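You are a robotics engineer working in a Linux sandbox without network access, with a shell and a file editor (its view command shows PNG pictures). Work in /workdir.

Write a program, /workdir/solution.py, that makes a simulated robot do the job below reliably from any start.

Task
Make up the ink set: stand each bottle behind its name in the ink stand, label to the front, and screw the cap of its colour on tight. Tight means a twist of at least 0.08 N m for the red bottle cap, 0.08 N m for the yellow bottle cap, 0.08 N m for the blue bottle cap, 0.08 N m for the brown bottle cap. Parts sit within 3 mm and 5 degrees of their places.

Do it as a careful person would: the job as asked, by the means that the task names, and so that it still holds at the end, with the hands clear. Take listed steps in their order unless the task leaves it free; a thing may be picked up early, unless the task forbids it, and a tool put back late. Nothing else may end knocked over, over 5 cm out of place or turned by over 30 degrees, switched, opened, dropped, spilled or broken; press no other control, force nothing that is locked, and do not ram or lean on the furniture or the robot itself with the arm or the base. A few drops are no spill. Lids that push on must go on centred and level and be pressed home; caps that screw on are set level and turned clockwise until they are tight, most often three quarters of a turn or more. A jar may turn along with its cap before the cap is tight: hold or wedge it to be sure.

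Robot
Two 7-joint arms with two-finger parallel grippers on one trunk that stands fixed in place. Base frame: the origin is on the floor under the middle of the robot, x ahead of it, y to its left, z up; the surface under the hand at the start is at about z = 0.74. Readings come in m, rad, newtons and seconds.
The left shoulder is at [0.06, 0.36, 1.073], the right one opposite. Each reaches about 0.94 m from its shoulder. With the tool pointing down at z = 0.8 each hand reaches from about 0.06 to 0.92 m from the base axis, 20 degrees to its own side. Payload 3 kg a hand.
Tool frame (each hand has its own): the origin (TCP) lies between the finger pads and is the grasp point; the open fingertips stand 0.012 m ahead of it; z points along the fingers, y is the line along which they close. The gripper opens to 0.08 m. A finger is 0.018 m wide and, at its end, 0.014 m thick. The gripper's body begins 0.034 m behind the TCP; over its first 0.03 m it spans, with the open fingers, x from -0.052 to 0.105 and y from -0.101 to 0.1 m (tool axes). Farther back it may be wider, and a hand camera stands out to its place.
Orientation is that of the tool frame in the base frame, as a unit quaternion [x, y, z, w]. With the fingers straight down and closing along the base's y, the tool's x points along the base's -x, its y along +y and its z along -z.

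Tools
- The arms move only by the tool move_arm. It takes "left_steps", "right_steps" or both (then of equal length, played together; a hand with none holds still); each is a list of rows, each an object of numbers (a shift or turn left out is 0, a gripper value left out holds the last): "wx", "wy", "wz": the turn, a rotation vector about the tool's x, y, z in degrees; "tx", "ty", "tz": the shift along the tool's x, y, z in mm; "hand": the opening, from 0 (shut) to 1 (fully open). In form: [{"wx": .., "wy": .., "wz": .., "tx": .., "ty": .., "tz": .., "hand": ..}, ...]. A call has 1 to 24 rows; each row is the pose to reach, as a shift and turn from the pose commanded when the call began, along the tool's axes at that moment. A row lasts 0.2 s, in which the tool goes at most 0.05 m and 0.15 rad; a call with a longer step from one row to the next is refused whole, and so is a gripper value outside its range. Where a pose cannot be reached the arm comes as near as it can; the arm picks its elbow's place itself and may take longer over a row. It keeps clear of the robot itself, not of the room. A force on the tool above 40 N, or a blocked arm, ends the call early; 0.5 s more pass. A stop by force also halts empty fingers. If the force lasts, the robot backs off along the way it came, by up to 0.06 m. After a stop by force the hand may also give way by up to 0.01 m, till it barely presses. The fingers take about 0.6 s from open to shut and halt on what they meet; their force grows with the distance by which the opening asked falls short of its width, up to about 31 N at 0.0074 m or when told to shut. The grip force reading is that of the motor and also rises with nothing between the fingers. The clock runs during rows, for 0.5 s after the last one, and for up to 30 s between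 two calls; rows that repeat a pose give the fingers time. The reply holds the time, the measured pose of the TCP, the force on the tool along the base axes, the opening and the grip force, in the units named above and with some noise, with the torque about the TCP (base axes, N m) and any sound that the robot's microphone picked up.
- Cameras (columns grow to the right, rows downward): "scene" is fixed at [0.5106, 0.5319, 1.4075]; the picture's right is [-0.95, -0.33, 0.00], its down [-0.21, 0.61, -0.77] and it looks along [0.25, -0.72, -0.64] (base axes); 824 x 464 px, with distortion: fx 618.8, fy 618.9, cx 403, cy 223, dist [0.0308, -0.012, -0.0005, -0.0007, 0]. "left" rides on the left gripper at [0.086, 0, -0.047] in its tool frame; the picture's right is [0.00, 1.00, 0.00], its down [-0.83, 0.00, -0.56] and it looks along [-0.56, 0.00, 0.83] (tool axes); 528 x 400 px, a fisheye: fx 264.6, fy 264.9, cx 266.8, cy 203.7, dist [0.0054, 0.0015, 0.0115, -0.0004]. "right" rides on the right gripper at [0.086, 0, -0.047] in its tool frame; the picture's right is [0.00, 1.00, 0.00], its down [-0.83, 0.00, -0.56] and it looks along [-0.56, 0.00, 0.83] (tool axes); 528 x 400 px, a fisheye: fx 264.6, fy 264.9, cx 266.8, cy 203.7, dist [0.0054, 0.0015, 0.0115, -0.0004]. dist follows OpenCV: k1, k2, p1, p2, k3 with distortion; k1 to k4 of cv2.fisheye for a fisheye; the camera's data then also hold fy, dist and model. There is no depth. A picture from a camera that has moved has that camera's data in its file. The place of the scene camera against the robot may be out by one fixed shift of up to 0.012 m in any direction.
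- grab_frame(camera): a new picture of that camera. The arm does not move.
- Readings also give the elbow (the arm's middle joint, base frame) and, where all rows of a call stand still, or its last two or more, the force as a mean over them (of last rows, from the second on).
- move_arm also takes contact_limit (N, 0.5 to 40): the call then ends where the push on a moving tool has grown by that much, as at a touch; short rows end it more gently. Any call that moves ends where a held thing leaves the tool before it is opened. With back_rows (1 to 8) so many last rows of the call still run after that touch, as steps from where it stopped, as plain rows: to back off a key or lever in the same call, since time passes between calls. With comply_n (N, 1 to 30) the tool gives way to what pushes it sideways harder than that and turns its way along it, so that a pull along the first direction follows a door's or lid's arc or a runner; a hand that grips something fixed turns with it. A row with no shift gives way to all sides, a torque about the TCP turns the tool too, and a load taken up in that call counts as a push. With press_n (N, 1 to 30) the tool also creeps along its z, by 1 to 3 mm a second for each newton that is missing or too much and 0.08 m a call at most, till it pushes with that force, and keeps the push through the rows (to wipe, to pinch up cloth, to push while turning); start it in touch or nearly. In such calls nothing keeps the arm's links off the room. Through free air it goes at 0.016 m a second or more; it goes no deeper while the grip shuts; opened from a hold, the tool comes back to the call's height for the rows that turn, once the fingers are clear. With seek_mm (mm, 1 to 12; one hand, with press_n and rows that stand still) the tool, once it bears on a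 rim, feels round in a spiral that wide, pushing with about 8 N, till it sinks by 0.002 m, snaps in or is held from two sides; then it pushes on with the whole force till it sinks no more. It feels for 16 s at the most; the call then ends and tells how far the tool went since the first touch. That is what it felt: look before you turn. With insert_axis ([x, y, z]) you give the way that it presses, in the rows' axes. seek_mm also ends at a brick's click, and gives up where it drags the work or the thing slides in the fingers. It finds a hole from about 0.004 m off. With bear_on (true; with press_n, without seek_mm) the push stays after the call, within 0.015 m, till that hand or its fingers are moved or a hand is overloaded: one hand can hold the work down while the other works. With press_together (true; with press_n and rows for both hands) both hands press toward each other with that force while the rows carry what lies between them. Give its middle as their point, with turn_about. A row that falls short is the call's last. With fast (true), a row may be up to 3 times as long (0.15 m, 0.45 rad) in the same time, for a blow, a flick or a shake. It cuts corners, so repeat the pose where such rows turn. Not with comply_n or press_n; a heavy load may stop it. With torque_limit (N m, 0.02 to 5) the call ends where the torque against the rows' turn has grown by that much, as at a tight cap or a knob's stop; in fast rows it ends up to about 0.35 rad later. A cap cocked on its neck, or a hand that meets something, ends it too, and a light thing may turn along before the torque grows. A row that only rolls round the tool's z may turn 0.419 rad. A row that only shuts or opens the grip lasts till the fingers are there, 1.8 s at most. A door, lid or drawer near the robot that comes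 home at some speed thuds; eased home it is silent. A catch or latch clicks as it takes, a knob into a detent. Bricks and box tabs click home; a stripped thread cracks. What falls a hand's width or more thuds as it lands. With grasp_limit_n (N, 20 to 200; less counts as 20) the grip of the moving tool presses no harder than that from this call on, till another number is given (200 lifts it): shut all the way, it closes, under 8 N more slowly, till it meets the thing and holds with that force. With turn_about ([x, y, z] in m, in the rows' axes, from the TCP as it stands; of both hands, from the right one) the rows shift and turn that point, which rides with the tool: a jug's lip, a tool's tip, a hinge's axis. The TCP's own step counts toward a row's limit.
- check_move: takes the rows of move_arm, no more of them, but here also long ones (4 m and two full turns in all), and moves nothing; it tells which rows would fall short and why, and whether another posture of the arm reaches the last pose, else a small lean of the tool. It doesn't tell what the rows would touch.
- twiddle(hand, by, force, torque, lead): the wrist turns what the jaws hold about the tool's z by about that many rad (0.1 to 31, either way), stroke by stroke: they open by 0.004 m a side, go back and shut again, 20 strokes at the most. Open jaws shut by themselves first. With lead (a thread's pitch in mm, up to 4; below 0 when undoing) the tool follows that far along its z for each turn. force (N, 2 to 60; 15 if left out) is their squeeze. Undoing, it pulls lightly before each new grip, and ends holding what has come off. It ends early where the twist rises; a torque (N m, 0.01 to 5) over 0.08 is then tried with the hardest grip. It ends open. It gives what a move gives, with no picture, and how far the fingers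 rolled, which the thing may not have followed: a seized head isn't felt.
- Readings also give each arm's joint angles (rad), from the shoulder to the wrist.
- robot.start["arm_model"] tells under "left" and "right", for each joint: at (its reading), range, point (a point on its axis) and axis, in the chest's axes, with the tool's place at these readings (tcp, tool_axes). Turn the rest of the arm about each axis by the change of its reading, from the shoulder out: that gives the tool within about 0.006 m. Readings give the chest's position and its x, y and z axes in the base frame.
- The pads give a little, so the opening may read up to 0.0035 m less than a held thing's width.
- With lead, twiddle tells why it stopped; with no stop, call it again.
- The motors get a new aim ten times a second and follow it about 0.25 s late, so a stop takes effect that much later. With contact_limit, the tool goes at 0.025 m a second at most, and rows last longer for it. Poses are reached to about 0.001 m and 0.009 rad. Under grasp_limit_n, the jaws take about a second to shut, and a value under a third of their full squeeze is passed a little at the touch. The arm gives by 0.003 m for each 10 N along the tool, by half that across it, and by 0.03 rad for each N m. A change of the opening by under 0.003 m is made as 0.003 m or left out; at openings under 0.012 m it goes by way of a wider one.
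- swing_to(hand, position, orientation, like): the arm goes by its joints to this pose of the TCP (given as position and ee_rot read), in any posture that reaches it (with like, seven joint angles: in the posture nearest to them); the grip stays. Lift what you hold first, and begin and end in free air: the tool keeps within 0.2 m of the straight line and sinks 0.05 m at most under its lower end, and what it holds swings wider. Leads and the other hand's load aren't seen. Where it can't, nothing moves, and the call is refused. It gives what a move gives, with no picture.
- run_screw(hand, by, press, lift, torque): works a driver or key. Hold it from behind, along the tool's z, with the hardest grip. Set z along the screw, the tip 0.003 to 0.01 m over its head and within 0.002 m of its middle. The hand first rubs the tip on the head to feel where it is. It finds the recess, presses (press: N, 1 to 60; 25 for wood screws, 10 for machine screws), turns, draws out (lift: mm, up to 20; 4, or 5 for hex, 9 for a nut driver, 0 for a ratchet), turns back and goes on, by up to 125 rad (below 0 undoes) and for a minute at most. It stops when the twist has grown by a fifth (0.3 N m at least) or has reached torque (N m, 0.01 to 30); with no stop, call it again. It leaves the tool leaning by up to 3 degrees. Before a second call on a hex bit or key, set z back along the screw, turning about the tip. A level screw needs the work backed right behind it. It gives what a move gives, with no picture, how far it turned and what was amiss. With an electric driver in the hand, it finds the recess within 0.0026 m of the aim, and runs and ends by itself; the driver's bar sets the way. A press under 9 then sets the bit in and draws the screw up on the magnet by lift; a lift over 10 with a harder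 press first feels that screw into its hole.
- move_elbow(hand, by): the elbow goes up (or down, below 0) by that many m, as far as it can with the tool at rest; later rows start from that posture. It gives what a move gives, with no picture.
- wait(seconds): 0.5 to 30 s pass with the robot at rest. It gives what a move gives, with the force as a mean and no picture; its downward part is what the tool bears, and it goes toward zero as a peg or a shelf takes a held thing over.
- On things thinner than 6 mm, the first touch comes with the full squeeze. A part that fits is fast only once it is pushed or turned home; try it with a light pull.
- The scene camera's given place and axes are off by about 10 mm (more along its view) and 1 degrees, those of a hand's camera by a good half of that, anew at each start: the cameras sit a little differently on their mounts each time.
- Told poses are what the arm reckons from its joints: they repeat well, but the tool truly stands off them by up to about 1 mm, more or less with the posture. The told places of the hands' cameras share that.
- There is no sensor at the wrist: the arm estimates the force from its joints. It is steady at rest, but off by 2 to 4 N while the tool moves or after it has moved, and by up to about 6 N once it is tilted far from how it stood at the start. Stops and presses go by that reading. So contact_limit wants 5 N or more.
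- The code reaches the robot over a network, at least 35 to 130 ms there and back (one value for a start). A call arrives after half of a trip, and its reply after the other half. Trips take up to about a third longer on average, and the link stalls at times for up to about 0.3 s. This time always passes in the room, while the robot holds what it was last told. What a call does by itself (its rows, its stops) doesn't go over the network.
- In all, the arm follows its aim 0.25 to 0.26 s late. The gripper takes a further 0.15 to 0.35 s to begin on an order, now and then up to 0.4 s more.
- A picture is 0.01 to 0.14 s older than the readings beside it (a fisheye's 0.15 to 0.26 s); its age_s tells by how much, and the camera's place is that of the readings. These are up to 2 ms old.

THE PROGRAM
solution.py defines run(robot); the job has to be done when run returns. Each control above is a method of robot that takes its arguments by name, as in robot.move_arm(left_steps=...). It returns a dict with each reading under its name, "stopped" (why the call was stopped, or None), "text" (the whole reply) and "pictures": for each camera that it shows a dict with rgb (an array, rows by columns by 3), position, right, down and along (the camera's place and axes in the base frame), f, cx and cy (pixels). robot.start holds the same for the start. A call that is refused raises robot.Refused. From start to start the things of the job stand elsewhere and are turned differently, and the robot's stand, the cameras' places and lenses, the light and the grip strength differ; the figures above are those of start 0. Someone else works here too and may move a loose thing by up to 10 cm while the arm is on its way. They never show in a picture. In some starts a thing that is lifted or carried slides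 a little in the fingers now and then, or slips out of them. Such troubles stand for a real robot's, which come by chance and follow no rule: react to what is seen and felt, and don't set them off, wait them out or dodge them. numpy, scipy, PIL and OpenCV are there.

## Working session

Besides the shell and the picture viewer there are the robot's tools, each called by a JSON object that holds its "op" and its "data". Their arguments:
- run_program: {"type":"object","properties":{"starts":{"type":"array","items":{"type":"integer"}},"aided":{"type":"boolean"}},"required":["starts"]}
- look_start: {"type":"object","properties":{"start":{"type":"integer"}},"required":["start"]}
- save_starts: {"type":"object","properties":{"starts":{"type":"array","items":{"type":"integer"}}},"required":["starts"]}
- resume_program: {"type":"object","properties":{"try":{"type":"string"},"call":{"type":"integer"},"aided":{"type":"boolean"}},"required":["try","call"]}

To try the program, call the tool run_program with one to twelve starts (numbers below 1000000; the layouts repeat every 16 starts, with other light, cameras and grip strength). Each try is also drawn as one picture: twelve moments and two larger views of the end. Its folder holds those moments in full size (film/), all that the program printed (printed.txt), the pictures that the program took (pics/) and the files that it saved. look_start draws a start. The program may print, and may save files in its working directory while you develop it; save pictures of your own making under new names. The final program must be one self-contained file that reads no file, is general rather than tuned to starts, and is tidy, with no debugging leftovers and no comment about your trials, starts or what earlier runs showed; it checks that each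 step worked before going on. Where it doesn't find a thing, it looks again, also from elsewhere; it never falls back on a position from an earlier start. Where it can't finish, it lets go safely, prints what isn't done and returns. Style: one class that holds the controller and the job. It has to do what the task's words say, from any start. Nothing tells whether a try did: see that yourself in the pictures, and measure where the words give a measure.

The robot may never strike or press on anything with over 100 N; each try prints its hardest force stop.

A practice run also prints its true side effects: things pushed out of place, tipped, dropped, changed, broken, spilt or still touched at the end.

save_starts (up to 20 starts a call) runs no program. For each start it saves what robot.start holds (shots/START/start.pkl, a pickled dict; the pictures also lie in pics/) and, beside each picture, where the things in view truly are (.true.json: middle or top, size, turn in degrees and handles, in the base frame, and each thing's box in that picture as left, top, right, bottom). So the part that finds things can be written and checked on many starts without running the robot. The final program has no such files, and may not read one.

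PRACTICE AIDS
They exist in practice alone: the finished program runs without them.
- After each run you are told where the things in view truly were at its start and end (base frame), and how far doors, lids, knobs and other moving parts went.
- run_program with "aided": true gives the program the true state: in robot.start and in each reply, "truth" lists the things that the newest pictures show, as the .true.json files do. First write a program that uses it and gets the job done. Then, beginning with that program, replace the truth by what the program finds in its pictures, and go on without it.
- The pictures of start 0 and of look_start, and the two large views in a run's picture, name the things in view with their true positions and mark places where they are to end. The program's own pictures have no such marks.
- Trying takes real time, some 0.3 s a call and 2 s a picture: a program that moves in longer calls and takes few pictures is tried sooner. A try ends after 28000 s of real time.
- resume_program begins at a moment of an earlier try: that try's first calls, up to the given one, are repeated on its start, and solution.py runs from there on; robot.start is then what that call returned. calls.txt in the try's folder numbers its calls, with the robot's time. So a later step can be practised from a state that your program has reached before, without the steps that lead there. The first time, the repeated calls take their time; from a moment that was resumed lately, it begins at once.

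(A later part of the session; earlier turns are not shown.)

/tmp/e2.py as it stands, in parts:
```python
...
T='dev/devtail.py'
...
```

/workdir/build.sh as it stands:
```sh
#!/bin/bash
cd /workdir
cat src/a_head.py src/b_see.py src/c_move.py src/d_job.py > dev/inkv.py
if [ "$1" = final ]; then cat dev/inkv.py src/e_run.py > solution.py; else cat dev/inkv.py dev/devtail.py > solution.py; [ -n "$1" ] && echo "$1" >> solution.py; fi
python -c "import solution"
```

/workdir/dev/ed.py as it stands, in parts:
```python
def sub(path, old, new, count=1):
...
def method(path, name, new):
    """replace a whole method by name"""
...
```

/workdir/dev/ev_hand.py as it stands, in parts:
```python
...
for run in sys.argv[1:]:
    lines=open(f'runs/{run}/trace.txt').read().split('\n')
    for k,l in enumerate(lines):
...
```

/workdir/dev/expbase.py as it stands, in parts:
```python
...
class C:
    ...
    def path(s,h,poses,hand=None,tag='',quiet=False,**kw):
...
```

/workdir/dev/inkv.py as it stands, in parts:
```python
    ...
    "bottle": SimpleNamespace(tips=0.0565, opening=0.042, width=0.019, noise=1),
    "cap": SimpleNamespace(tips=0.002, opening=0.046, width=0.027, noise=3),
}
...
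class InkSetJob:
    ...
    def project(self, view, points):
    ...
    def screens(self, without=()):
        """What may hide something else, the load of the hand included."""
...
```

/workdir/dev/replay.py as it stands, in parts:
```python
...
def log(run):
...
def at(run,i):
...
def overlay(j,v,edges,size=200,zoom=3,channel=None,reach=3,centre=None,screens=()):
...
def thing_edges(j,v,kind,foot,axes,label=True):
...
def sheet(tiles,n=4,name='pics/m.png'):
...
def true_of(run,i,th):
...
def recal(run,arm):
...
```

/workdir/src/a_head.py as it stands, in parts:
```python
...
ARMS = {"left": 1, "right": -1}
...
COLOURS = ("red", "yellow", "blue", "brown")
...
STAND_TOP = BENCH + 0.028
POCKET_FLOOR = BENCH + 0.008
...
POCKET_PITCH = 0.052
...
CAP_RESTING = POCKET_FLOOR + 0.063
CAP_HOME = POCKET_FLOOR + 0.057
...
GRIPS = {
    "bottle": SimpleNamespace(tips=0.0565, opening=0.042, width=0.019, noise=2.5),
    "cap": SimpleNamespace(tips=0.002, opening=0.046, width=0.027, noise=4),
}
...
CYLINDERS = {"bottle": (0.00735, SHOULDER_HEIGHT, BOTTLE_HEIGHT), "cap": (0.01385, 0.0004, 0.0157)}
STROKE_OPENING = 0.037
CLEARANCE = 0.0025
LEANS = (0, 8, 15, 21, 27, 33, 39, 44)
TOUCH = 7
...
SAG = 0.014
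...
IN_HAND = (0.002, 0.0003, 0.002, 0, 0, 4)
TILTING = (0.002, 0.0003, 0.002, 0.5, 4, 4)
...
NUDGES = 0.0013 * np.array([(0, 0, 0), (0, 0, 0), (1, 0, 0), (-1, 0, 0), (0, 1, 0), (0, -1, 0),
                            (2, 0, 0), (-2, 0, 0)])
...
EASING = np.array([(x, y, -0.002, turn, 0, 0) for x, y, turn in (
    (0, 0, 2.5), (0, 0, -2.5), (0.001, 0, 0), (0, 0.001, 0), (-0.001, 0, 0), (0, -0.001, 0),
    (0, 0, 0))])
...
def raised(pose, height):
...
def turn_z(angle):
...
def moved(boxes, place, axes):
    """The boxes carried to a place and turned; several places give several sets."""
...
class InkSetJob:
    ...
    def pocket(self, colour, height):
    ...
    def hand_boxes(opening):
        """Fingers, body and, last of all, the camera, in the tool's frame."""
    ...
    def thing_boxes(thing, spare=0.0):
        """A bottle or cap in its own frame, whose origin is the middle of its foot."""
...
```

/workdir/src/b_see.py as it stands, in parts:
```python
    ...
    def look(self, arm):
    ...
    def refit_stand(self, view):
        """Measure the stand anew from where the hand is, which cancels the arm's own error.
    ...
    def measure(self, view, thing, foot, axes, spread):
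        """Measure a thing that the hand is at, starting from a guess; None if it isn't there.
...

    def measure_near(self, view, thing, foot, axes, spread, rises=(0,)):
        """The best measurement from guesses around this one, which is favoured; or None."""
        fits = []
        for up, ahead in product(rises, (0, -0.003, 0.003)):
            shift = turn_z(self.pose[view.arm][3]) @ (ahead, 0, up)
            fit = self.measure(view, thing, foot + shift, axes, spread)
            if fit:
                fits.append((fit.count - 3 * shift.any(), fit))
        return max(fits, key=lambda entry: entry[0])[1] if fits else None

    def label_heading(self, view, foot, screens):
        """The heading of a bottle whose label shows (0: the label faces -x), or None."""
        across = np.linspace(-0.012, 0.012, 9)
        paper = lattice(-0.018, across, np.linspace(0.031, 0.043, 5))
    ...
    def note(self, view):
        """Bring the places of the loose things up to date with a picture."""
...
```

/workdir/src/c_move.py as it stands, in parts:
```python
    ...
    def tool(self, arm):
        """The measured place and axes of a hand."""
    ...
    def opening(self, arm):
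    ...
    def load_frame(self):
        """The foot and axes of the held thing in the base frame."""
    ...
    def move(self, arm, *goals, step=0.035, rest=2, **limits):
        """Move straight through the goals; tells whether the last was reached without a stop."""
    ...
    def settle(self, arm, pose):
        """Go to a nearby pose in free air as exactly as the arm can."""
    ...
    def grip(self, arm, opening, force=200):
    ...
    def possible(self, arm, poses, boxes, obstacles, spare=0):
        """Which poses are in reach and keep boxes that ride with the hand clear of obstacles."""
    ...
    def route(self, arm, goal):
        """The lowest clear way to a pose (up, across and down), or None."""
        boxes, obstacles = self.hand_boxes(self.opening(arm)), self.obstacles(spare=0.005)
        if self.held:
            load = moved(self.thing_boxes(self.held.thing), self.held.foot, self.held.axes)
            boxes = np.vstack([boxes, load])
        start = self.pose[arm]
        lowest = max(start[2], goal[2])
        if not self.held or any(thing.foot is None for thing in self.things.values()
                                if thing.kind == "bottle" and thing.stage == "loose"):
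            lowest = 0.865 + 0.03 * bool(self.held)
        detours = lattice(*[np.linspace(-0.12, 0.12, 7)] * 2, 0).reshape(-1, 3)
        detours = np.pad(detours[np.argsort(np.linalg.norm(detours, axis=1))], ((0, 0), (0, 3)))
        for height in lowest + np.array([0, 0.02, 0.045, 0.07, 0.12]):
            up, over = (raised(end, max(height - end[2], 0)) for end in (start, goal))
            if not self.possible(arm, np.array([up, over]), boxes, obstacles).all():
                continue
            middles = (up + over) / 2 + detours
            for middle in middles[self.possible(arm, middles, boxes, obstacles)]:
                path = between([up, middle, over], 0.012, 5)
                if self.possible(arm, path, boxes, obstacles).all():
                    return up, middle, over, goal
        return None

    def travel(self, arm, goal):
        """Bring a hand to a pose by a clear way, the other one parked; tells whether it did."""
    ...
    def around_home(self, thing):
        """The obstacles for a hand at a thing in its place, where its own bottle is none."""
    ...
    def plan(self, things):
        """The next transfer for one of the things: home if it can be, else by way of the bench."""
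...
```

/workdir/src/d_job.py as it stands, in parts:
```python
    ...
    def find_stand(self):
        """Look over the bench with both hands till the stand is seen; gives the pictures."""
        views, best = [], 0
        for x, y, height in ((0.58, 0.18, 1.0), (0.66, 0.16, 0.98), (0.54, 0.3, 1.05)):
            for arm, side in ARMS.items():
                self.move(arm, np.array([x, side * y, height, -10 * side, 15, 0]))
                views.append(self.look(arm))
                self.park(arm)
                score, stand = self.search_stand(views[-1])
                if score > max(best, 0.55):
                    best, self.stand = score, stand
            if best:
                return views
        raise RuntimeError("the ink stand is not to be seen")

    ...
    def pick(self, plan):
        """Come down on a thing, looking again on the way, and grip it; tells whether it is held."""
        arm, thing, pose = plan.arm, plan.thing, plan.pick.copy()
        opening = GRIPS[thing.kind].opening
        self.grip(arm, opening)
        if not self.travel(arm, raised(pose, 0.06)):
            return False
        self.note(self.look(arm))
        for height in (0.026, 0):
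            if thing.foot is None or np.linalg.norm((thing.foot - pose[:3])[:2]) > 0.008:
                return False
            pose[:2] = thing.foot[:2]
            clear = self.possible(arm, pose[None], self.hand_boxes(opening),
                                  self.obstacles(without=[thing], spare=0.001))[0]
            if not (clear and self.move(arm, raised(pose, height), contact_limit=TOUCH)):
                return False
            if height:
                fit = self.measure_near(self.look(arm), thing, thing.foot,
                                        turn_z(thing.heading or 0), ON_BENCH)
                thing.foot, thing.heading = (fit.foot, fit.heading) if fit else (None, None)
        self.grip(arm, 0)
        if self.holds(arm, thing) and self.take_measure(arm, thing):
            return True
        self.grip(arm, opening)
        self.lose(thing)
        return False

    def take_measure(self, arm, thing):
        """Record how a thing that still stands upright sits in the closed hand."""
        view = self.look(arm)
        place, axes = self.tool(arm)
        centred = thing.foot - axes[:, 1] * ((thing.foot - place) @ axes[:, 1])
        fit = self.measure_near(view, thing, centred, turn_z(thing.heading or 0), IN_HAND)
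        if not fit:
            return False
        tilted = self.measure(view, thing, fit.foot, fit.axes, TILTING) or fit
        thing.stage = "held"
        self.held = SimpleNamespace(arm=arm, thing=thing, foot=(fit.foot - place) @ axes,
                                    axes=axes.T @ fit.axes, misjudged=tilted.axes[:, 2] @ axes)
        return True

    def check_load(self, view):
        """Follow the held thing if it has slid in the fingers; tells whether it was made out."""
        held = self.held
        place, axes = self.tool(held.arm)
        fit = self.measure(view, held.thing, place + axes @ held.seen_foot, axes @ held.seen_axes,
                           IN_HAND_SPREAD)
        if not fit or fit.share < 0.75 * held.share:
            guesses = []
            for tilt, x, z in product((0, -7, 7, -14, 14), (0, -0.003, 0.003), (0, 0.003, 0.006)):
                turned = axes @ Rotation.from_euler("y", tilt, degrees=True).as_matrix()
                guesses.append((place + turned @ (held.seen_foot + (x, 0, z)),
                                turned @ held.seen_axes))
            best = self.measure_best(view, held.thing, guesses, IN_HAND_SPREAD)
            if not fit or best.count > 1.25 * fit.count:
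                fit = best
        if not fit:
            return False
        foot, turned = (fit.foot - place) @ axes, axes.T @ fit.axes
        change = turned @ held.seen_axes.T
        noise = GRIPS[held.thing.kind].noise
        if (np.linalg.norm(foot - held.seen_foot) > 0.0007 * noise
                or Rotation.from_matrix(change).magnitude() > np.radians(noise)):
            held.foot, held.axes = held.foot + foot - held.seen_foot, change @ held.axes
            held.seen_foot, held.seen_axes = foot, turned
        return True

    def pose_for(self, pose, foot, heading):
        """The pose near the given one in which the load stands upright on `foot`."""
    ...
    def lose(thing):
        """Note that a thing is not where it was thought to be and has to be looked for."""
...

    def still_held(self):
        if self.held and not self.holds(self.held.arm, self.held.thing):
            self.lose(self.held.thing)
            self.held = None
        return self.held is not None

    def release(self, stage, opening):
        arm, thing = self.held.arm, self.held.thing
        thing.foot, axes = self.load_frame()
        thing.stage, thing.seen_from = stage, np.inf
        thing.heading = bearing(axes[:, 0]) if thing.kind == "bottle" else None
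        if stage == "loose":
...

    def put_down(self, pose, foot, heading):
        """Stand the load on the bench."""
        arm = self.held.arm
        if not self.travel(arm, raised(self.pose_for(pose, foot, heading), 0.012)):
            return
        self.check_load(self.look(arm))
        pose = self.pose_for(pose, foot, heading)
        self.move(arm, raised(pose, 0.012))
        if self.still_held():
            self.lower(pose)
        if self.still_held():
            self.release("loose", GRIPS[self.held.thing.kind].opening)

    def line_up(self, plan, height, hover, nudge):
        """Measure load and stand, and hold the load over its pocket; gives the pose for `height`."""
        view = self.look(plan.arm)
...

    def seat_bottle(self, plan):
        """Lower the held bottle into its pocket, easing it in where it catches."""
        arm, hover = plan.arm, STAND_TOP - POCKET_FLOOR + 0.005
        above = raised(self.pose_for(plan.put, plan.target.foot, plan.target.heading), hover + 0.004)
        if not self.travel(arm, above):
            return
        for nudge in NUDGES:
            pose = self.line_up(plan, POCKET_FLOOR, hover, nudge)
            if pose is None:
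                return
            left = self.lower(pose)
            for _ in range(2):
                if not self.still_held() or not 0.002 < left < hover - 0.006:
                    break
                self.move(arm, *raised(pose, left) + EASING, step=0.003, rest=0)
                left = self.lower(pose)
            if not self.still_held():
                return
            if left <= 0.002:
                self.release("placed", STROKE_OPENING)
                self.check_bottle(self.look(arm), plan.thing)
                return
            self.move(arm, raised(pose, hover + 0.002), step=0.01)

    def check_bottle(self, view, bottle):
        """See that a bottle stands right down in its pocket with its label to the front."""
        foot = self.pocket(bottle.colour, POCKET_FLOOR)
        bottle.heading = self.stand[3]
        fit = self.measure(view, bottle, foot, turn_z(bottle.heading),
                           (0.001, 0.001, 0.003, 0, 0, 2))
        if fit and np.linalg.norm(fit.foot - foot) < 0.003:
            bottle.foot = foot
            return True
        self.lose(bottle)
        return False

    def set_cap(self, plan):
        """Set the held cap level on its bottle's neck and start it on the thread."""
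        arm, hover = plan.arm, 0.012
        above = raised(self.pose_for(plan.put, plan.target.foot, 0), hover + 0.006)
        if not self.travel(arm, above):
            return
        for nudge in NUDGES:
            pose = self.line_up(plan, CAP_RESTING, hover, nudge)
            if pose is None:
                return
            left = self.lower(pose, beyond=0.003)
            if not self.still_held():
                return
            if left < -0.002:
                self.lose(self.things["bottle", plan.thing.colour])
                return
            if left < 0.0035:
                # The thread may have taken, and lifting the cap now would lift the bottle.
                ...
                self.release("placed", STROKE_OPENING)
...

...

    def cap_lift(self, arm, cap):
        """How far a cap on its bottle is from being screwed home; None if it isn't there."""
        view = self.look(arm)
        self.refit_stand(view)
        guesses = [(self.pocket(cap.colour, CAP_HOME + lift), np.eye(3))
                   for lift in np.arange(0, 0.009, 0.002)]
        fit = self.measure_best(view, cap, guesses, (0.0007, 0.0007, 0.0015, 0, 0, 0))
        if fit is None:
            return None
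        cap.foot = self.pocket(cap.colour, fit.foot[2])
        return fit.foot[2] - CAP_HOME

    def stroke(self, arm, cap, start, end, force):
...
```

```bash
cd /workdir && python - <<'E'
import sys; sys.path.insert(0,'dev')
from ed import *
A,B,C,D='src/a_head.py','src/b_see.py','src/c_move.py','src/d_job.py'
sub(A,"noise=2.5)","noise=3)"); sub(A,"width=0.027, noise=4)","width=0.027, noise=5)")
method(B,'measure_near','''
    def measure_near(self, view, thing, foot, axes, spread, rises=(0,)):
        """The best measurement from guesses around this one, earlier ones favoured; or None."""
        best = None
        for up, ahead in product(rises, (0, -0.003, 0.003)):
            shift = turn_z(self.pose[view.arm][3]) @ (ahead, 0, up)
            fit = self.measure(view, thing, foot + shift, axes, spread)
            if fit and (not best or fit.count > best.count + 2):
                best = fit
            if best and best.share > 0.85:
                break
        return best
''')
method(D,'take_measure','''
    def take_measure(self, arm, thing):
        """Record how a thing that still stands upright sits in the closed hand."""
        view = self.look(arm)
        place, axes = self.tool(arm)
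        centred = thing.foot - axes[:, 1] * ((thing.foot - place) @ axes[:, 1])
        fit = self.measure_near(view, thing, centred, turn_z(thing.heading or 0), IN_HAND)
        if fit:
            thing.stage = "held"
            self.held = SimpleNamespace(arm=arm, thing=thing, foot=(fit.foot - place) @ axes,
                                        axes=axes.T @ fit.axes)
        return bool(fit)
''')
method(D,'check_load','''
    def check_load(self, view):
        """Measure anew how the load sits in the fingers; tells whether it was made out."""
        held = self.held
        fit = self.measure_near(view, held.thing, *self.load_frame(), IN_HAND,
                                rises=np.linspace(0, -SAG, 6))
        if not fit:
            return False
        tilted = self.measure(view, held.thing, fit.foot, fit.axes, TILTING) or fit
        if tilted.axes[:, 2] @ fit.axes[:, 2] < np.cos(np.radians(GRIPS[held.thing.kind].noise)):
            fit = tilted
        place, axes = self.tool(held.arm)
        held.foot, held.axes = (fit.foot - place) @ axes, axes.T @ fit.axes
        return True
''')
method(D,'still_held','''
    def still_held(self):
        """Whether there is a load; one that has slipped out is looked for from above."""
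        if self.held and self.opening(self.held.arm) < 0.008:
            arm, thing, self.held = self.held.arm, self.held.thing, None
            self.lose(thing)
            self.grip(arm, GRIPS[thing.kind].opening)
            self.move(arm, raised(self.pose[arm], 0.06))
            self.note(self.look(arm))
        return self.held is not None
''')
method(D,'lower','''
    def lower(self, pose):
        """Gently lower the load till it is borne; gives how far it stays above the pose."""
        arm = self.held.arm
        self.move(arm, raised(pose, -0.003), step=0.0015, rest=0, contact_limit=TOUCH)
        return self.tool(arm)[0][2] - pose[2]
''')
method(D,'put_down','''
    def put_down(self, pose, foot, heading):
        """Stand the load on the bench."""
        arm = self.held.arm
        arrived = self.travel(arm, raised(self.pose_for(pose, foot, heading), SAG + 0.003))
        if not (self.still_held() and arrived):
            return
        self.check_load(self.look(arm))
        pose = self.pose_for(pose, foot, heading)
        self.move(arm, raised(pose, 0.012))
        if self.still_held():
            self.lower(pose)
        if self.still_held():
            self.release("loose", GRIPS[self.held.thing.kind].opening)
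''')
method(D,'line_up','''
    def line_up(self, plan, hover, nudge):
        """Measure load and stand, and hover over the load's place; gives its pose there or None."""
        view = self.look(plan.arm)
        if not (self.still_held() and self.check_load(view)):
            return None
        rise = self.refit_stand(view)
        foot = self.pocket(plan.thing.colour, plan.target.foot[2] + rise)
        pose = self.pose_for(plan.put, foot + turn_z(plan.put[3]) @ nudge, self.stand[3])
        if not self.possible(plan.arm, pose[None], self.hand_boxes(self.opening(plan.arm)),
                             self.around_home(plan.thing))[0]:
            return None
        self.settle(plan.arm, raised(pose, hover))
        return pose if self.still_held() else None
''')
method(D,'seat_bottle','''
    def seat_bottle(self, plan):
        """Lower the held bottle into its pocket, easing it in where it catches."""
        arm, depth = plan.arm, STAND_TOP - POCKET_FLOOR
        pose = self.pose_for(plan.put, plan.target.foot, plan.target.heading)
        if not self.travel(arm, raised(pose, depth + SAG + 0.002)):
            return
        for nudge in NUDGES:
            pose = self.line_up(plan, depth + 0.005, nudge)
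            if pose is None:
                return
            left = self.lower(pose)
            for _ in range(2):
                if not self.still_held() or not SEATED < left < depth - 0.001:
                    break
                self.move(arm, *raised(pose, left) + EASING, step=0.003, rest=0)
                left = self.lower(pose)
            if not self.still_held():
                return
            if left <= SEATED:
                self.release("placed", STROKE_OPENING)
                self.check_bottle(self.look(arm), plan.thing)
                return
            self.move(arm, raised(pose, depth + 0.007), step=0.01)
''')
method(D,'check_bottle','''
    def check_bottle(self, view, bottle):
        """See that a bottle stands right down in its pocket; else it counts as loose again."""
        rise = self.refit_stand(view)
        bottle.foot, bottle.heading = self.pocket(bottle.colour, POCKET_FLOOR), self.stand[3]
        fit = self.measure_near(view, bottle, bottle.foot + (0, 0, rise), turn_z(bottle.heading),
                                AT_HOME, rises=(0, 0.004, 0.008))
        if not fit:
            self.lose(bottle)
        elif fit.foot[2] - rise > POCKET_FLOOR + SEATED:
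            bottle.stage, bottle.foot = "loose", fit.foot
''')
sub(A,"STROKE_OPENING = 0.037\n","# A load counts as seated when it comes to rest no farther than this above its place.\nSEATED = 0.0035\nSTROKE_OPENING = 0.037\n")
sub(D,"self.line_up(plan, CAP_RESTING, hover, nudge)","self.line_up(plan, hover, nudge)")
sub(D,"left = self.lower(pose, beyond=0.003)","left = self.lower(pose)")
sub(D,"if left < 0.0035:","if left <= SEATED:")
method(D,'cap_lift','''
    def cap_lift(self, arm, cap):
        """How far a cap on its bottle is from being screwed home; None if it isn't there."""
        view = self.look(arm)
        home = CAP_HOME + self.refit_stand(view)
        fit = self.measure_near(view, cap, self.pocket(cap.colour, home), np.eye(3), AT_HOME,
                                rises=(0, 0.006, 0.003, 0.009))
        if fit is None:
            return None
        cap.foot = self.pocket(cap.colour, fit.foot[2])
        return fit.foot[2] - home
''')
sub(C,'''            load = moved(self.thing_boxes(self.held.thing), self.held.foot, self.held.axes)
            boxes = np.vstack([boxes, load])
''','''            feet = self.held.foot - np.outer((0, SAG - CLEARANCE), self.held.axes[:, 2])
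            boxes = np.vstack([boxes, *moved(self.thing_boxes(self.held.thing), feet, self.held.axes)])
''')
E
cat > dev/t12.py <<'E'
# replay in-hand checks, cap lifts and bottle checks against truth
import sys,pickle,glob,os,re; sys.path.insert(0,'dev')
from replay import *
np.set_printoptions(precision=1)
rows=[]; lifts=[]
for run in sorted(os.path.basename(r) for r in glob.glob('runs/'+sys.argv[1])):
  if len(log(run))<20: continue
  M={a:recal(run,a) for a in ARMS}
  txt=open(f'runs/{run}/trace.txt').read()
  for i,(a,o,s) in enumerate(log(run)):
    h=pickle.loads(s['snap'])['held']
    if not h: continue
    j,v=at(run,i); j.mount=M; th=j.held.thing; T=true_of(run,i,th); S=[x for x in o['truth'] if x['name']=='ink stand']
    if not T or j.opening(a)<.008: continue
    F=turn_z(j.pose[a][3]); f0,ax0=j.load_frame()
    fit=j.measure_near(v,th,f0,ax0,IN_HAND,rises=np.linspace(0,-SAG,6))
    if not fit: print(run,i,th.kind,th.colour,'NONE'); continue
    t=j.measure(v,th,fit.foot,fit.axes,TILTING) or fit
    tilt=np.degrees(np.arccos(min(t.axes[:,2]@fit.axes[:,2],1)))
    tf=np.array(T['centre'])-(0,0,.035 if th.kind=='bottle' else .008)
    e=(fit.foot-tf)
    if S and f0[2]>.77:
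        rise=j.refit_stand(v); ts=np.array(S[0]['centre'])
        e=e-(j.pocket(th.colour,rise)-np.array([ts[0],ts[1]+j.slots[th.colour]*POCKET_PITCH,0]))
        rows.append((th.kind=='cap',tilt,fit.share,*(e@F*1000)))
    if np.linalg.norm(e)>.002 or tilt>2.5 or fit.share<.7 or np.linalg.norm(fit.foot-f0)>.002: print(run,i,th.kind,th.colour,'err',e@F*1000,'moved',(fit.foot-f0)@F*1000,'tilt %.1f'%tilt,fit.count,'%.2f'%fit.share)
  for m in re.finditer(r'measure_\w+ view(\d+) (\w+) cap.*\n.*CAP_LIFT',txt):
    i=int(m[1]); j,v=at(run,i); j.mount=M; th=j.things['cap',m[2]]; j.look=lambda arm:v; T=true_of(run,i,th)
    near=j.measure_near; R=[]
    j.measure_near=lambda *a,**k:(R.append(near(*a,**k)),R[-1])[1]
    l=j.cap_lift(v.arm,th)
    if l is None or not T: print(run,i,m[2],'lift',l,T and T['centre']); continue
    lifts.append((COLOURS.index(m[2]),R[0].share,l*1000-(T['centre'][2]-.813)*1000))
    if abs(lifts[-1][2])>1.3: print(run,i,m[2],'lift %.1f'%(l*1000),T['centre'],R[0].share)
r=np.array(rows)
for c in (0,1): k=r[r[:,0]==c]; print('cap' if c else 'bottle',len(k),'tilt',np.percentile(k[:,1],[50,90,100]),'share',np.percentile(k[:,2],[0,10,50])*100,'err',k[:,3:].mean(0),k[:,3:].std(0))
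r=np.array(lifts)
for c in range(4): k=r[r[:,0]==c]; print(COLOURS[c],len(k),np.percentile(k[:,1],[0,10,50])*100,np.percentile(k[:,2],[0,50,100]))
E
./build.sh final && python dev/t12.py '016*'
```

```text
016_start48 53 cap yellow err [-1.4  0.1  0.3] moved [ 0.2 -0.   0.3] tilt 1.5 26 0.60
016_start48 65 cap red err [-2.8 -0.4  0.6] moved [-0.4 -0.1 -0.6] tilt 0.2 33 0.79
016_start48 48 brown lift 3.8 [0.83, -0.148, 0.819] 0.72
016_start49 44 cap brown err [ 1.   0.6 -0.5] moved [0.4 0.1 0.6] tilt 1.8 26 0.68
016_start49 45 brown lift 2.3 [0.73, -0.147, 0.819] 0.68
016_start50 60 yellow lift 7.8 [0.83, 0.056, 0.819] 0.9
016_start50 78 blue lift 7.9 [0.83, 0.004, 0.819] 0.82
016_start51 32 bottle red err [-0.2  0.4  1. ] moved [ -3.5  -0.  -11. ] tilt 0.1 44 1.00
016_start52 54 cap brown err [ 2.2  0.  -0.7] moved [ 1.  -0.1 -1. ] tilt 0.2 37 0.86
016_start52 61 red lift 3.0 [0.78, 0.209, 0.819] 0.9
016_start52 71 blue lift 4.2 [0.779, 0.103, 0.819] 0.86
016_start54 46 cap blue err [ 1.9 -1.1  0.6] moved [ 0.   0.1 -0.3] tilt 2.4 35 0.81
016_start54 47 blue lift 3.1 [0.73, 0.005, 0.819] 0.92
016_start54 53 brown lift 4.7 [0.73, -0.048, 0.819] 0.84
016_start54 54 brown lift -1.5 [0.73, -0.048, 0.813] 0.8
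016_start54 59 red lift 7.4 [0.731, 0.108, 0.819] 0.88
016_start54 60 red lift -1.9 [0.73, 0.108, 0.813] 0.84
016_start55 60 cap red err [-2.4  0.8  1.6] moved [-1.  -0.1  1.2] tilt 2.0 27 0.68
016_start55 45 brown lift 4.1 [0.83, -0.048, 0.819] 0.82
016_start55 51 blue lift 8.3 [0.83, 0.004, 0.819] 0.84
016_start57 50 cap brown err [ 2.2 -1.   0.6] moved [-0.7  0.1  0.3] tilt 2.2 29 0.74
016_start57 51 cap brown err [ 2.4 -0.4  0.4] moved [-0.5  0.2  0.8] tilt 0.3 31 0.79
016_start57 67 cap blue err [ 0.4  0.6 -0.1] moved [0.1 0.1 0.5] tilt 2.5 26 0.65
016_start57 52 brown lift 4.0 [0.73, -0.098, 0.819] 0.7
016_start57 53 brown lift -1.3 [0.73, -0.098, 0.813] 0.76
016_start57 55 brown lift -1.4 [0.73, -0.098, 0.813] 0.74
016_start58 67 cap blue err [-1.1 -0.5  1.1] moved [-1.9  0.1  1.7] tilt 0.0 27 0.71
016_start58 62 brown lift 4.2 [0.78, -0.097, 0.819] 0.88
016_start60 45 bottle brown err [0.5 1.9 0.8] moved [-2.4  0.2  2.3] tilt 0.2 40 0.91
016_start60 46 bottle brown err [ 1.   1.9 -0.5] moved [-0.5  0.1  1.4] tilt 0.9 35 0.80
016_start60 47 bottle brown err [ 1.1  0.9 -0.2] moved [-1.5  0.2  1.7] tilt 0.7 40 0.91
016_start60 48 bottle brown err [1.5 2.3 0.3] moved [-0.7  0.1  1.3] tilt 0.2 38 0.86
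016_start60 101 cap blue err [-3.3 -0.6 -4.2] moved [ 0.9  0.4 -4.2] tilt 4.4 40 0.87
016_start60 102 cap blue err [-3.7 -0.4 -4.9] moved [ 0.9  0.3 -5.8] tilt 3.8 37 0.79
016_start60 103 cap blue err [-1.  -1.1 -0.4] moved [ 2.8  0.3 -0.2] tilt 5.6 34 0.74
016_start60 104 cap blue err [-3.  -0.1 -5.1] moved [ 0.4  0.4 -5.8] tilt 4.8 42 0.91
016_start60 105 cap blue err [-3.1  0.  -6.4] moved [ 0.7  0.3 -6.1] tilt 3.9 41 0.85
016_start60 106 cap blue err [-3.5 -0.6 -5.5] moved [ 0.8  0.3 -6.2] tilt 3.9 39 0.81
016_start60 107 cap blue err [-1.1 -0.1  0.8] moved [3.  0.1 0.8] tilt 2.5 38 0.81
016_start60 108 cap blue err [-3.2 -0.3 -5.6] moved [ 1.   0.2 -6.2] tilt 3.9 39 0.81
016_start60 109 cap blue err [-0.6 -0.1 -0.6] moved [3.5 0.1 0. ] tilt 1.9 40 0.85
016_start60 113 cap red err [-0.  -0.3 -0.5] moved [ 0.1  0.1 -2.3] tilt 3.1 27 0.66
016_start60 125 cap blue err [-2.5  0.1 -5.8] moved [-2.1  0.2 -6.1] tilt 1.3 40 0.87
016_start60 131 cap yellow err [ 2.4 -0.4  0. ] moved [-0.3  0.1  0.4] tilt 0.9 39 0.93
bottle 50 tilt [0.4 0.8 0.9] share [ 79.5  81.8 100. ] err [-0.2  0.2  0.3] [0.7 0.7 0.4]
cap 53 tilt [1.3 3.9 5.6] share [60.5 70.4 81.2] err [-0.4 -0.1 -0.6] [1.5 0.5 1.9]
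red 22 [74.  78.6 88. ] [-3.  -0.1  1.4]
yellow 22 [76. 82. 90.] [-0.4  0.2  1.8]
blue 22 [72. 74. 86.] [-2.9  0.1  2.3]
brown 24 [66. 68. 76.] [-3.7 -0.2  1. ]
```

```bash
cd /workdir && python dev/t8.py '016*'
```

```text
start48 r True [829.8 -71.2] d [-1.  -0.1  0.8 -1.7  4.5 -5.3] pad 1.00 0.86 st 1.00 shift [ 0.   0.  -0.4] 0.6
start48 l True [831.6 -68.7] d [-0.3  0.  -0.   0.2  2.2 -1.9] pad 1.00 0.98 st 1.00 shift [0. 0. 0.] 0.3
start49 r True [730.4 -69. ] d [-0.4 -0.   0.1 -0.5  3.  -4.2] pad 1.00 0.94 st 1.00 shift [ 0.  -0.  -0.2] 0.5
start49 l True [730.6 -70. ] d [ 0.1 -0.   0.1 -0.1 -1.1  0.1] pad 1.00 0.95 st 1.00 shift [-0.  -0.  -0.1] 0.6
start50 r True [830.1  29.3] d [ 0.2 -0.1  0.3 -1.5 -1.8  2.1] pad 0.43 0.96 st 1.00 shift [ 0.  -0.  -0.1] 1.0
start51 r True [780.9  30.5] d [-0.  -0.2  0.  -0.5  0.2  0. ] pad 1.00 0.89 st 0.99 shift [-0.  -0.  -0.1] 0.2
start51 l True [780.3  30. ] d [-0.1 -0.   0.2 -0.9  0.5 -0.2] pad 1.00 0.97 st 0.99 shift [ 0.  -0.  -0.2] 0.4
start52 r True [780.8 129.2] d [ 0.5 -0.   0.  -0.3 -3.1  4.3] pad 1.00 0.91 st 1.00 shift [ 0.  -0.  -0.1] 0.5
start52 l True [780.4 128.9] d [ 0.7  0.4  0.5 -0.4 -5.5  6.8] pad 1.00 0.78 st 0.98 shift [ 0.  -0.  -0.3] 0.9
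start53 r True [780.2  30.9] d [-4.5 -4.2  8.5 -3.8  0.3  5.8] pad 1.00 0.86 st 1.00 shift [ 0.  -0.  -0.6] 0.9
start54 r True [729.9  29.8] d [-0.3  0.1  0.3 -0.4  1.5 -3.9] pad 1.00 0.93 st 0.98 shift [ 0.  -0.  -0.2] 0.7
start54 l True [730.2  30. ] d [-0.3  0.   0.2 -0.8  1.6 -1.8] pad 1.00 0.99 st 0.99 shift [ 0.  -0.  -0.2] 0.5
start55 r True [830.2  29.3] d [ 0.2  0.   0.2 -0.2 -2.   1.3] pad 1.00 0.83 st 1.00 shift [ 0. -0. -0.] 0.6
start55 l True [830.4  29.4] d [-0.1  0.   0.2 -0.8 -0.1 -0.7] pad 1.00 0.92 st 1.00 shift [ 0.  -0.  -0.2] 0.4
start56 r True [780.1  79.6] d [-0.3  0.3  0.7 -0.4 -0.4 -1.9] pad 1.00 0.91 st 1.00 shift [ 0.  -0.  -0.4] 0.6
start56 l True [780.4  80.3] d [-0.2  0.   0.2 -0.4  2.1 -1.5] pad 1.00 0.99 st 1.00 shift [ 0.   0.  -0.2] 0.3
start57 r True [730.7 -21.9] d [ 0.3  0.   0.3 -0.6 -2.1  1.9] pad 1.00 0.88 st 0.97 shift [ 0.   0.  -0.1] 0.5
start57 l True [730.2 -20.1] d [ 0.1  0.3  0.7 -0.2 -1.7  1.1] pad 1.00 0.86 st 0.98 shift [ 0.  -0.  -0.3] 0.6
start58 r True [780.2 -19.1] d [-0.   0.   0.1 -0.6 -0.5 -0.1] pad 1.00 0.91 st 1.00 shift [ 0.  -0.  -0.1] 0.7
start58 l True [780.2 -20.2] d [-0.1  0.1  0.1  0.3  0.6 -0.7] pad 1.00 0.93 st 1.00 shift [-0.  -0.  -0.1] 0.5
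start60 r True [881.4  30. ] d [-0.5  0.1  0.3 -0.5  1.7 -2.8] pad 1.00 0.86 st 1.00 shift [0.  0.  0.2] 0.9
start60 l True [879.7  29.7] d [-0.1 -0.   0.  -0.3  0.7 -1.2] pad 1.00 0.98 st 1.00 shift [-0.   0.  -0.1] 0.3
```

```bash
cd /workdir && cat > dev/r9.py <<'E'
import sys; sys.path.insert(0,'dev')
from replay import *
tiles=[]
for spec in sys.argv[1:]:
    run,i=spec.split(':'); i=int(i)
    M={a:recal(run,a) for a in ARMS}
    j,v=at(run,i); j.mount=M; th=j.held.thing; T=true_of(run,i,th)
    fit=j.measure_near(v,th,*j.load_frame(),IN_HAND,rises=np.linspace(0,-SAG,6))
    sc=j.screens(without=[th,j.things['bottle',th.colour]])
    tf=np.array(T['centre'])-(0,0,.008)
    c=j.project(v,tf+(0,0,.008))
    tiles.append(overlay(j,v,thing_edges(j,v,'cap',fit.foot,fit.axes),size=130,zoom=3,centre=c,screens=sc,reach=2))
    tiles.append(overlay(j,v,thing_edges(j,v,'cap',tf,np.eye(3)),size=130,zoom=3,centre=c,screens=sc,reach=2))
    print(spec,j.pose[v.arm][3:],(fit.foot-tf)@turn_z(j.pose[v.arm][3])*1000,T['tilt'])
sheet(tiles,4)
E
python dev/r9.py 016_start60:101 016_start60:131 016_start48:65 016_start52:54 016_start55:60 016_start57:50
```

```text
016_start60:101 [  20.12   39.2  -180.  ] [-2.42  0.71 -4.32] 0
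016_start60:131 [29.73  7.74  0.  ] [ 2.37 -0.36  0.01] 1
016_start48:65 [29.33 20.83  0.  ] [-3.37 -1.07  0.55] 0
016_start52:54 [-20.24   0.23   0.  ] [ 1.8  -0.45 -0.73] 0
016_start55:60 [-20.36   7.94   0.  ] [-1.46  0.3   1.41] 0
016_start57:50 [19.57 -0.16  0.  ] [ 0.23 -1.21  0.52] 0
```

View /workdir/pics/m.png

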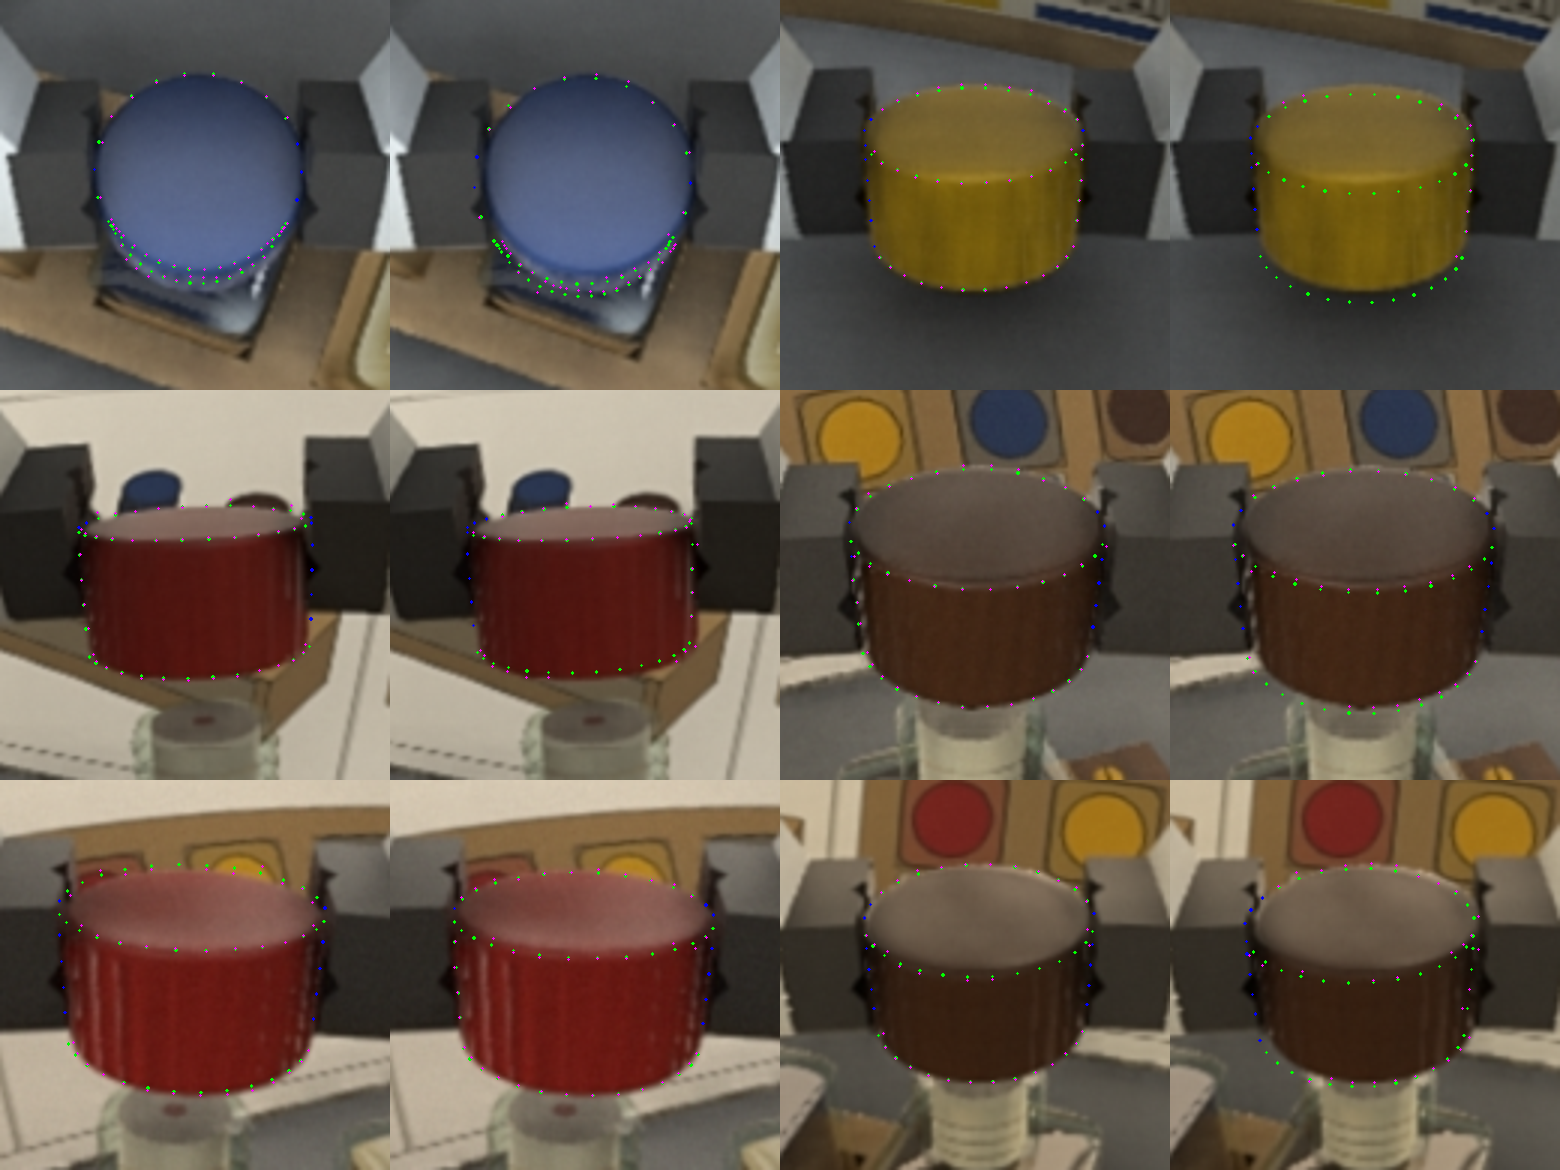

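```bash
cd /workdir && cut -c1-190 runs/016_start60/trace.txt | grep -v LOOK_FROM | sed -n '/PLAN (red cap/,$p' | grep -v "MOVE" | head -120
```

```text
 457.7  PLAN (red cap,yellow cap,blue cap) = plan(blue cap right home [ 702.1  -61.5  757.    20.    39.  -180. ] -> [ 878.2    4.2  828.    20.1   39.  -180. ]) cpu 0.1
 471.9   measure view99 blue cap fit([698.8 -61.8 740. ] h0.0 tilt[0. 0.] n24 0.67)
 475.2   measure view100 blue cap fit([698.3 -61.4 740. ] h0.0 tilt[ 0. -0.] n20 0.61)
 475.2   measure view100 blue cap fit([698.3 -61.5 739.9] h0.0 tilt[2.7 1. ] n23 0.72)
 475.2  PICK = True 
 482.1  measure view101 blue cap fit([877.1   4.1 828.9] h0.0 tilt[5.  1.8] n28 0.85)
 482.1  stand view101 [ 1.4  1.3  0.  -0.2]
 483.4  TRUE OFFSET blue cap right [ 879.7    5.6  828.1   20.1   39.2 -180. ] [3. 2.] -105.0 0 z 0.831
 485.7  LOWER [ 879.7    5.6  828.1   20.1   39.2 -180. ] = 0.0076 
 486.9  measure view102 blue cap fit([877.9   5.2 826.8] h0.0 tilt[3.3 1.2] n18 0.56)
 486.9  stand view102 [ 0.1  0.   0.  -0. ]
 488.2  TRUE OFFSET blue cap right [ 879.8    5.7  828.1   20.1   39.2 -180. ] [4. 2.] -105.0 0 z 0.83
 490.6  LOWER [ 879.8    5.7  828.1   20.1   39.2 -180. ] = 0.0074 
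 491.8  measure view103 blue cap fit([878.7   5.7 826.9] h0.0 tilt[4.3 1.4] n21 0.66)
 491.8  stand view103 [-0.1  0.   0.  -0. ]
 495.4  TRUE OFFSET blue cap right [ 880.9    6.1  828.1   20.1   39.2 -180. ] [6. 2.] -106.0 0 z 0.83
 497.7  LOWER [ 880.9    6.1  828.1   20.1   39.2 -180. ] = 0.0074 
 498.9  measure view104 blue cap fit([879.5   6.6 826.9] h0.0 tilt[6.1 2.2] n26 0.79)
 498.9  SLID view104 [-0.8 -0.   0.2] [-1.3  3.6 -0.2]
 498.9  stand view104 [-0.  -0.2  0.   0. ]
 500.2  TRUE OFFSET blue cap right [ 878.2    4.7  827.9   20.1   43.  -180. ] [2. 2.] -105.0 4 z 0.831
 502.3  LOWER [ 878.2    4.7  827.9   20.1   43.  -180. ] = 0.0083 
 503.5  measure view105 blue cap fit([878.    5.  825.5] h0.0 tilt[3.2 1.3] n27 0.82)
 503.5  TRUE SLIDE blue cap view105 [-0.9 -1.1 -0.2] tilt 3
 503.5  stand view105 [ 0.  -0.2  0.  -0. ]
 504.8  TRUE OFFSET blue cap right [ 879.     6.2  827.9   20.1   43.  -180. ] [4. 3.] -105.0 3 z 0.831
 507.0  LOWER [ 879.     6.2  827.9   20.1   43.  -180. ] = 0.0080 
 508.2  measure view106 blue cap fit([878.7   6.4 826.8] h0.0 tilt[3.7 0.9] n26 0.81)
 508.2  TRUE SLIDE blue cap view106 [-0.5 -0.5 -1. ] tilt 4
 508.2  stand view106 [-0.1  0.5  0.   0. ]
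 509.5  TRUE OFFSET blue cap right [ 879.7    4.2  827.9   20.1   43.  -180. ] [4. 1.] -105.0 4 z 0.83
 511.8  LOWER [ 879.7    4.2  827.9   20.1   43.  -180. ] = 0.0081 
 513.0  measure view107 blue cap fit([879.2   4.8 826. ] h0.0 tilt[3.4 1.4] n27 0.82)
 513.0  TRUE SLIDE blue cap view107 [-0.5 -1.1 -0.3] tilt 3
 513.0  stand view107 [ 0.  -0.3  0.  -0.1]
 516.6  TRUE OFFSET blue cap right [ 881.7    6.   827.9   20.1   43.  -180. ] [6. 2.] -105.0 3 z 0.83
 518.9  LOWER [ 881.7    6.   827.9   20.1   43.  -180. ] = 0.0081 
 520.0  measure view108 blue cap fit([881.4   6.7 826.4] h0.0 tilt[3.2 1.3] n27 0.82)
 520.0  TRUE SLIDE blue cap view108 [ 0.1 -0.8 -0.8] tilt 3
 520.0  stand view108 [ 0.5 -0.1  0.   0. ]
 521.3  TRUE OFFSET blue cap right [ 877.4    4.2  827.9   20.1   43.  -180. ] [1. 1.] -105.0 4 z 0.83
 523.6  LOWER [ 877.4    4.2  827.9   20.1   43.  -180. ] = 0.0070 
 530.6  measure view109 blue cap fit([702.2 -61.6 752. ] h0.0 tilt[4.2 1.4] n21 0.62)
 530.6  TRUE SLIDE blue cap view109 [-0.2  0.3  0.5] tilt 4
 534.4  LOWER [ 701.9  -61.7  756.9   20.    43.  -180. ] = 0.0007 
 537.1  RELEASE loose 0.0460 = None 
 537.1  PLAN (red cap,yellow cap,blue cap) = plan(red cap left home [ 698.7 -220.4  756.8  -40.    27.   180. ] -> [880.1 109.3 827.8 -20.1  27.  180. ]) cpu 0.1
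 558.2   measure view111 red cap fit([ 698.3 -220.8  740. ] h0.0 tilt[ 0. -0.] n36 1.00)
 562.2   measure view112 red cap fit([ 698.3 -220.2  739.3] h0.0 tilt[0. 0.] n27 0.93)
 562.2   measure view112 red cap fit([ 697.8 -219.9  738.4] h0.0 tilt[ 0.3 -0.2] n27 0.93)
 562.2  PICK = True 
 571.1  measure view113 red cap fit([879.  110.  825.7] h0.0 tilt[0.1 0.1] n25 0.93)
 571.1  stand view113 [-0.5 -0.7  0.   0.1]
 574.8  TRUE OFFSET red cap left [879.9 108.4 827.9 -20.1  27.1 180. ] [0. 0.] -98.0 1 z 0.83
 578.1  LOWER [879.9 108.4 827.9 -20.1  27.1 180. ] = 0.0017 
 581.6  RELEASE placed 0.0370 = None 
 581.6   PLAN_STROKES red cap = (left,[879.4 108.5 824.3  20.   27.    0. ],[879.4 108.5 823.6 -60.   27.    0. ]) 
 589.9    stand view114 [-0.4  0.1  0.   0. ]
 589.9    measure_best view114 red cap fit([879.4 108.2 811.2] h0.0 tilt[-0. -0.] n34 0.94)
 589.9   CAP_LIFT left red cap = 0.0062 
 708.5   TWISTS [0.03, 0.0, -0.08, -0.02, 0.0, 0.06, 0.01, -0.17, 0.02, 0.18, 0.27, 0.29, 0.14]
 710.1    stand view115 [ 0.5  0.1  0.  -0.2]
 710.1    measure_best view115 red cap fit([879.8 108.6 805.1] h0.0 tilt[0. 0.] n36 1.00)
 710.1   CAP_LIFT left red cap = 0.0001 
 710.1  SCREW red cap = None 
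 710.1  PLAN (yellow cap,blue cap) = plan(blue cap right home [ 702.   -61.4  757.    20.    39.  -180. ] -> [ 879.5    4.7  828.    19.9   39.  -180. ]) cpu 0.1
 727.7   measure view117 blue cap fit([703. -61. 740.] h0.0 tilt[0. 0.] n23 0.64)
 731.5   measure view118 blue cap None
 733.2  PICK = False 
 744.5   NOTE view121 blue cap None -> [706.8 -58.5 740. ] None
 744.5  PLAN (yellow cap,blue cap) = plan(blue cap right home [ 706.8  -58.5  757.    20.    39.  -180. ] -> [ 879.5    4.7  828.    19.9   39.  -180. ]) cpu 0.1
 756.0   measure view123 blue cap fit([705.4 -58.7 740. ] h0.0 tilt[0. 0.] n27 0.75)
 759.3   measure view124 blue cap fit([705.6 -59.4 739.8] h0.0 tilt[ 0. -0.] n27 0.82)
 759.3   measure view124 blue cap fit([705.5 -59.4 739.2] h0.0 tilt[-0.7 -0.3] n27 0.84)
 759.3  PICK = True 
 766.5  measure view125 blue cap fit([879.8   4.7 828.8] h0.0 tilt[-1.4 -0.9] n22 0.69)
 766.5  stand view125 [ 0.6  0.9  0.  -0.2]
 767.8  TRUE OFFSET blue cap right [ 880.1    5.6  828.2   19.9   38.9 -180. ] [ 1. -0.] -107.0 0 z 0.831
 770.6  LOWER [ 880.1    5.6  828.2   19.9   38.9 -180. ] = 0.0005 
 774.2  RELEASE placed 0.0370 = None 
 774.2   PLAN_STROKES blue cap = (left,[880.    5.7 824.4   0.   44.    0. ],[880.    5.7 824.  -50.   44.    0. ]) 
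 788.9    stand view126 [-0.8 -0.8  0.   0.4]
 788.9    measure_best view126 blue cap fit([879.5   4.9 811.1] h0.0 tilt[0. 0.] n34 0.94)
 788.9   CAP_LIFT left blue cap = 0.0061 
 934.0   TWISTS [0.01, 0.0, 0.02, 0.01, 0.04, 0.01, -0.19, -0.09, 0.02, 0.01, -0.04, 0.13, -0.17, 0.03, 0.08, 0.42, 0.1, 0.3]
 935.5    stand view127 [-0.  -0.3  0.  -0.3]
 935.5    measure_best view127 blue cap fit([879.1   4.4 804.3] h0.0 tilt[ 0. -0.] n25 0.69)
 935.5   CAP_LIFT left blue cap = -0.0007 
 935.5  SCREW blue cap = None 
 935.5  PLAN (yellow cap) = plan(yellow cap right spot [ 824.5 -144.1  755.1   50.     8.     0. ] -> [759.1  -8.8 755.1  29.7   8.    0. ]) cpu 0.3
 952.6   measure view129 yellow cap fit([ 826.3 -141.8  740. ] h0.0 tilt[-0. -0.] n36 1.00)
 956.5   measure view130 yellow cap fit([ 826.1 -141.6  740.8] h0.0 tilt[-0. -0.] n28 1.00)
 956.5   measure view130 yellow cap fit([ 826.  -141.6  740.9] h0.0 tilt[-0.6 -0.7] n28 1.00)
 956.5  PICK = True 
 963.8  measure view131 yellow cap fit([759.5  -8.9 752.1] h0.0 tilt[-1.9 -0.4] n27 0.93)
 967.5  LOWER [759.2  -9.1 755.2  29.7   7.7   0. ] = -0.0002 
 970.2  RELEASE loose 0.0460 = None 
 970.2  PLAN (yellow cap) = plan(yellow cap left home [759.3  -8.3 756.8 -30.   27.  180. ] -> [879.4  56.6 827.8 -30.3  27.  180. ]) cpu 0.0
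 988.3   measure view133 yellow cap fit([755.9  -8.5 740. ] h0.0 tilt[ 0. -0.] n35 0.97)
 992.1   measure view134 yellow cap fit([755.8  -8.7 739.6] h0.0 tilt[0. 0.] n26 0.90)
 992.1   measure view134 yellow cap fit([755.6  -8.6 739.1] h0.0 tilt[-0.4  0.2] n28 0.97)
 992.1  PICK = True 
 998.1  measure view135 yellow cap fit([879.1  56.8 827.3] h0.0 tilt[-0.7  0.2] n26 0.87)
 998.1  stand view135 [ 0.6 -0.   0.  -0.1]
 999.4  TRUE OFFSET yellow cap left [880.4  56.5 828.  -30.3  27.1 180. ] [1. 2.] -126.0 0 z 0.831
1002.2  LOWER [880.4  56.5 828.  -30.3  27.1 180. ] = 0.0005 
1006.0  RELEASE placed 0.0370 = None 
1006.0   PLAN_STROKES yellow cap = (left,[880.   56.6 824.5  10.   33.    0. ],[880.   56.6 824.3 -10.   33.    0. ]) 
1014.8    stand view136 [-0.4  0.1  0.   0.3]
1014.8    measure_best view136 yellow cap fit([879.8  56.4 811.2] h0.0 tilt[-0.  0.] n35 0.97)
1014.8   CAP_LIFT left yellow cap = 0.0062 
1287.2   TWISTS [0.01, 0.02, 0.0, -0.18, -0.11, -0.02, -0.02, 0.01, 0.01, 0.0, 0.01, -0.02, 0.01, 0.01, 0.0, 0.02, -0.01, -0.01, 0.0, 0.0, 0.01, 0.01, 0.0, 0.01, -0.01, -0.01, 0.0, -0.01, 0.
1288.8    stand view137 [-0.2 -0.2  0.  -0.2]
1288.8    measure_best view137 yellow cap fit([879.3  56.3 805.4] h0.0 tilt[-0.  0.] n35 0.97)
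1288.8   CAP_LIFT left yellow cap = 0.0004 
1288.8  SCREW yellow cap = None 
Not done: the brown bottle is not in its pocket; the brown cap is not screwed on tight
```

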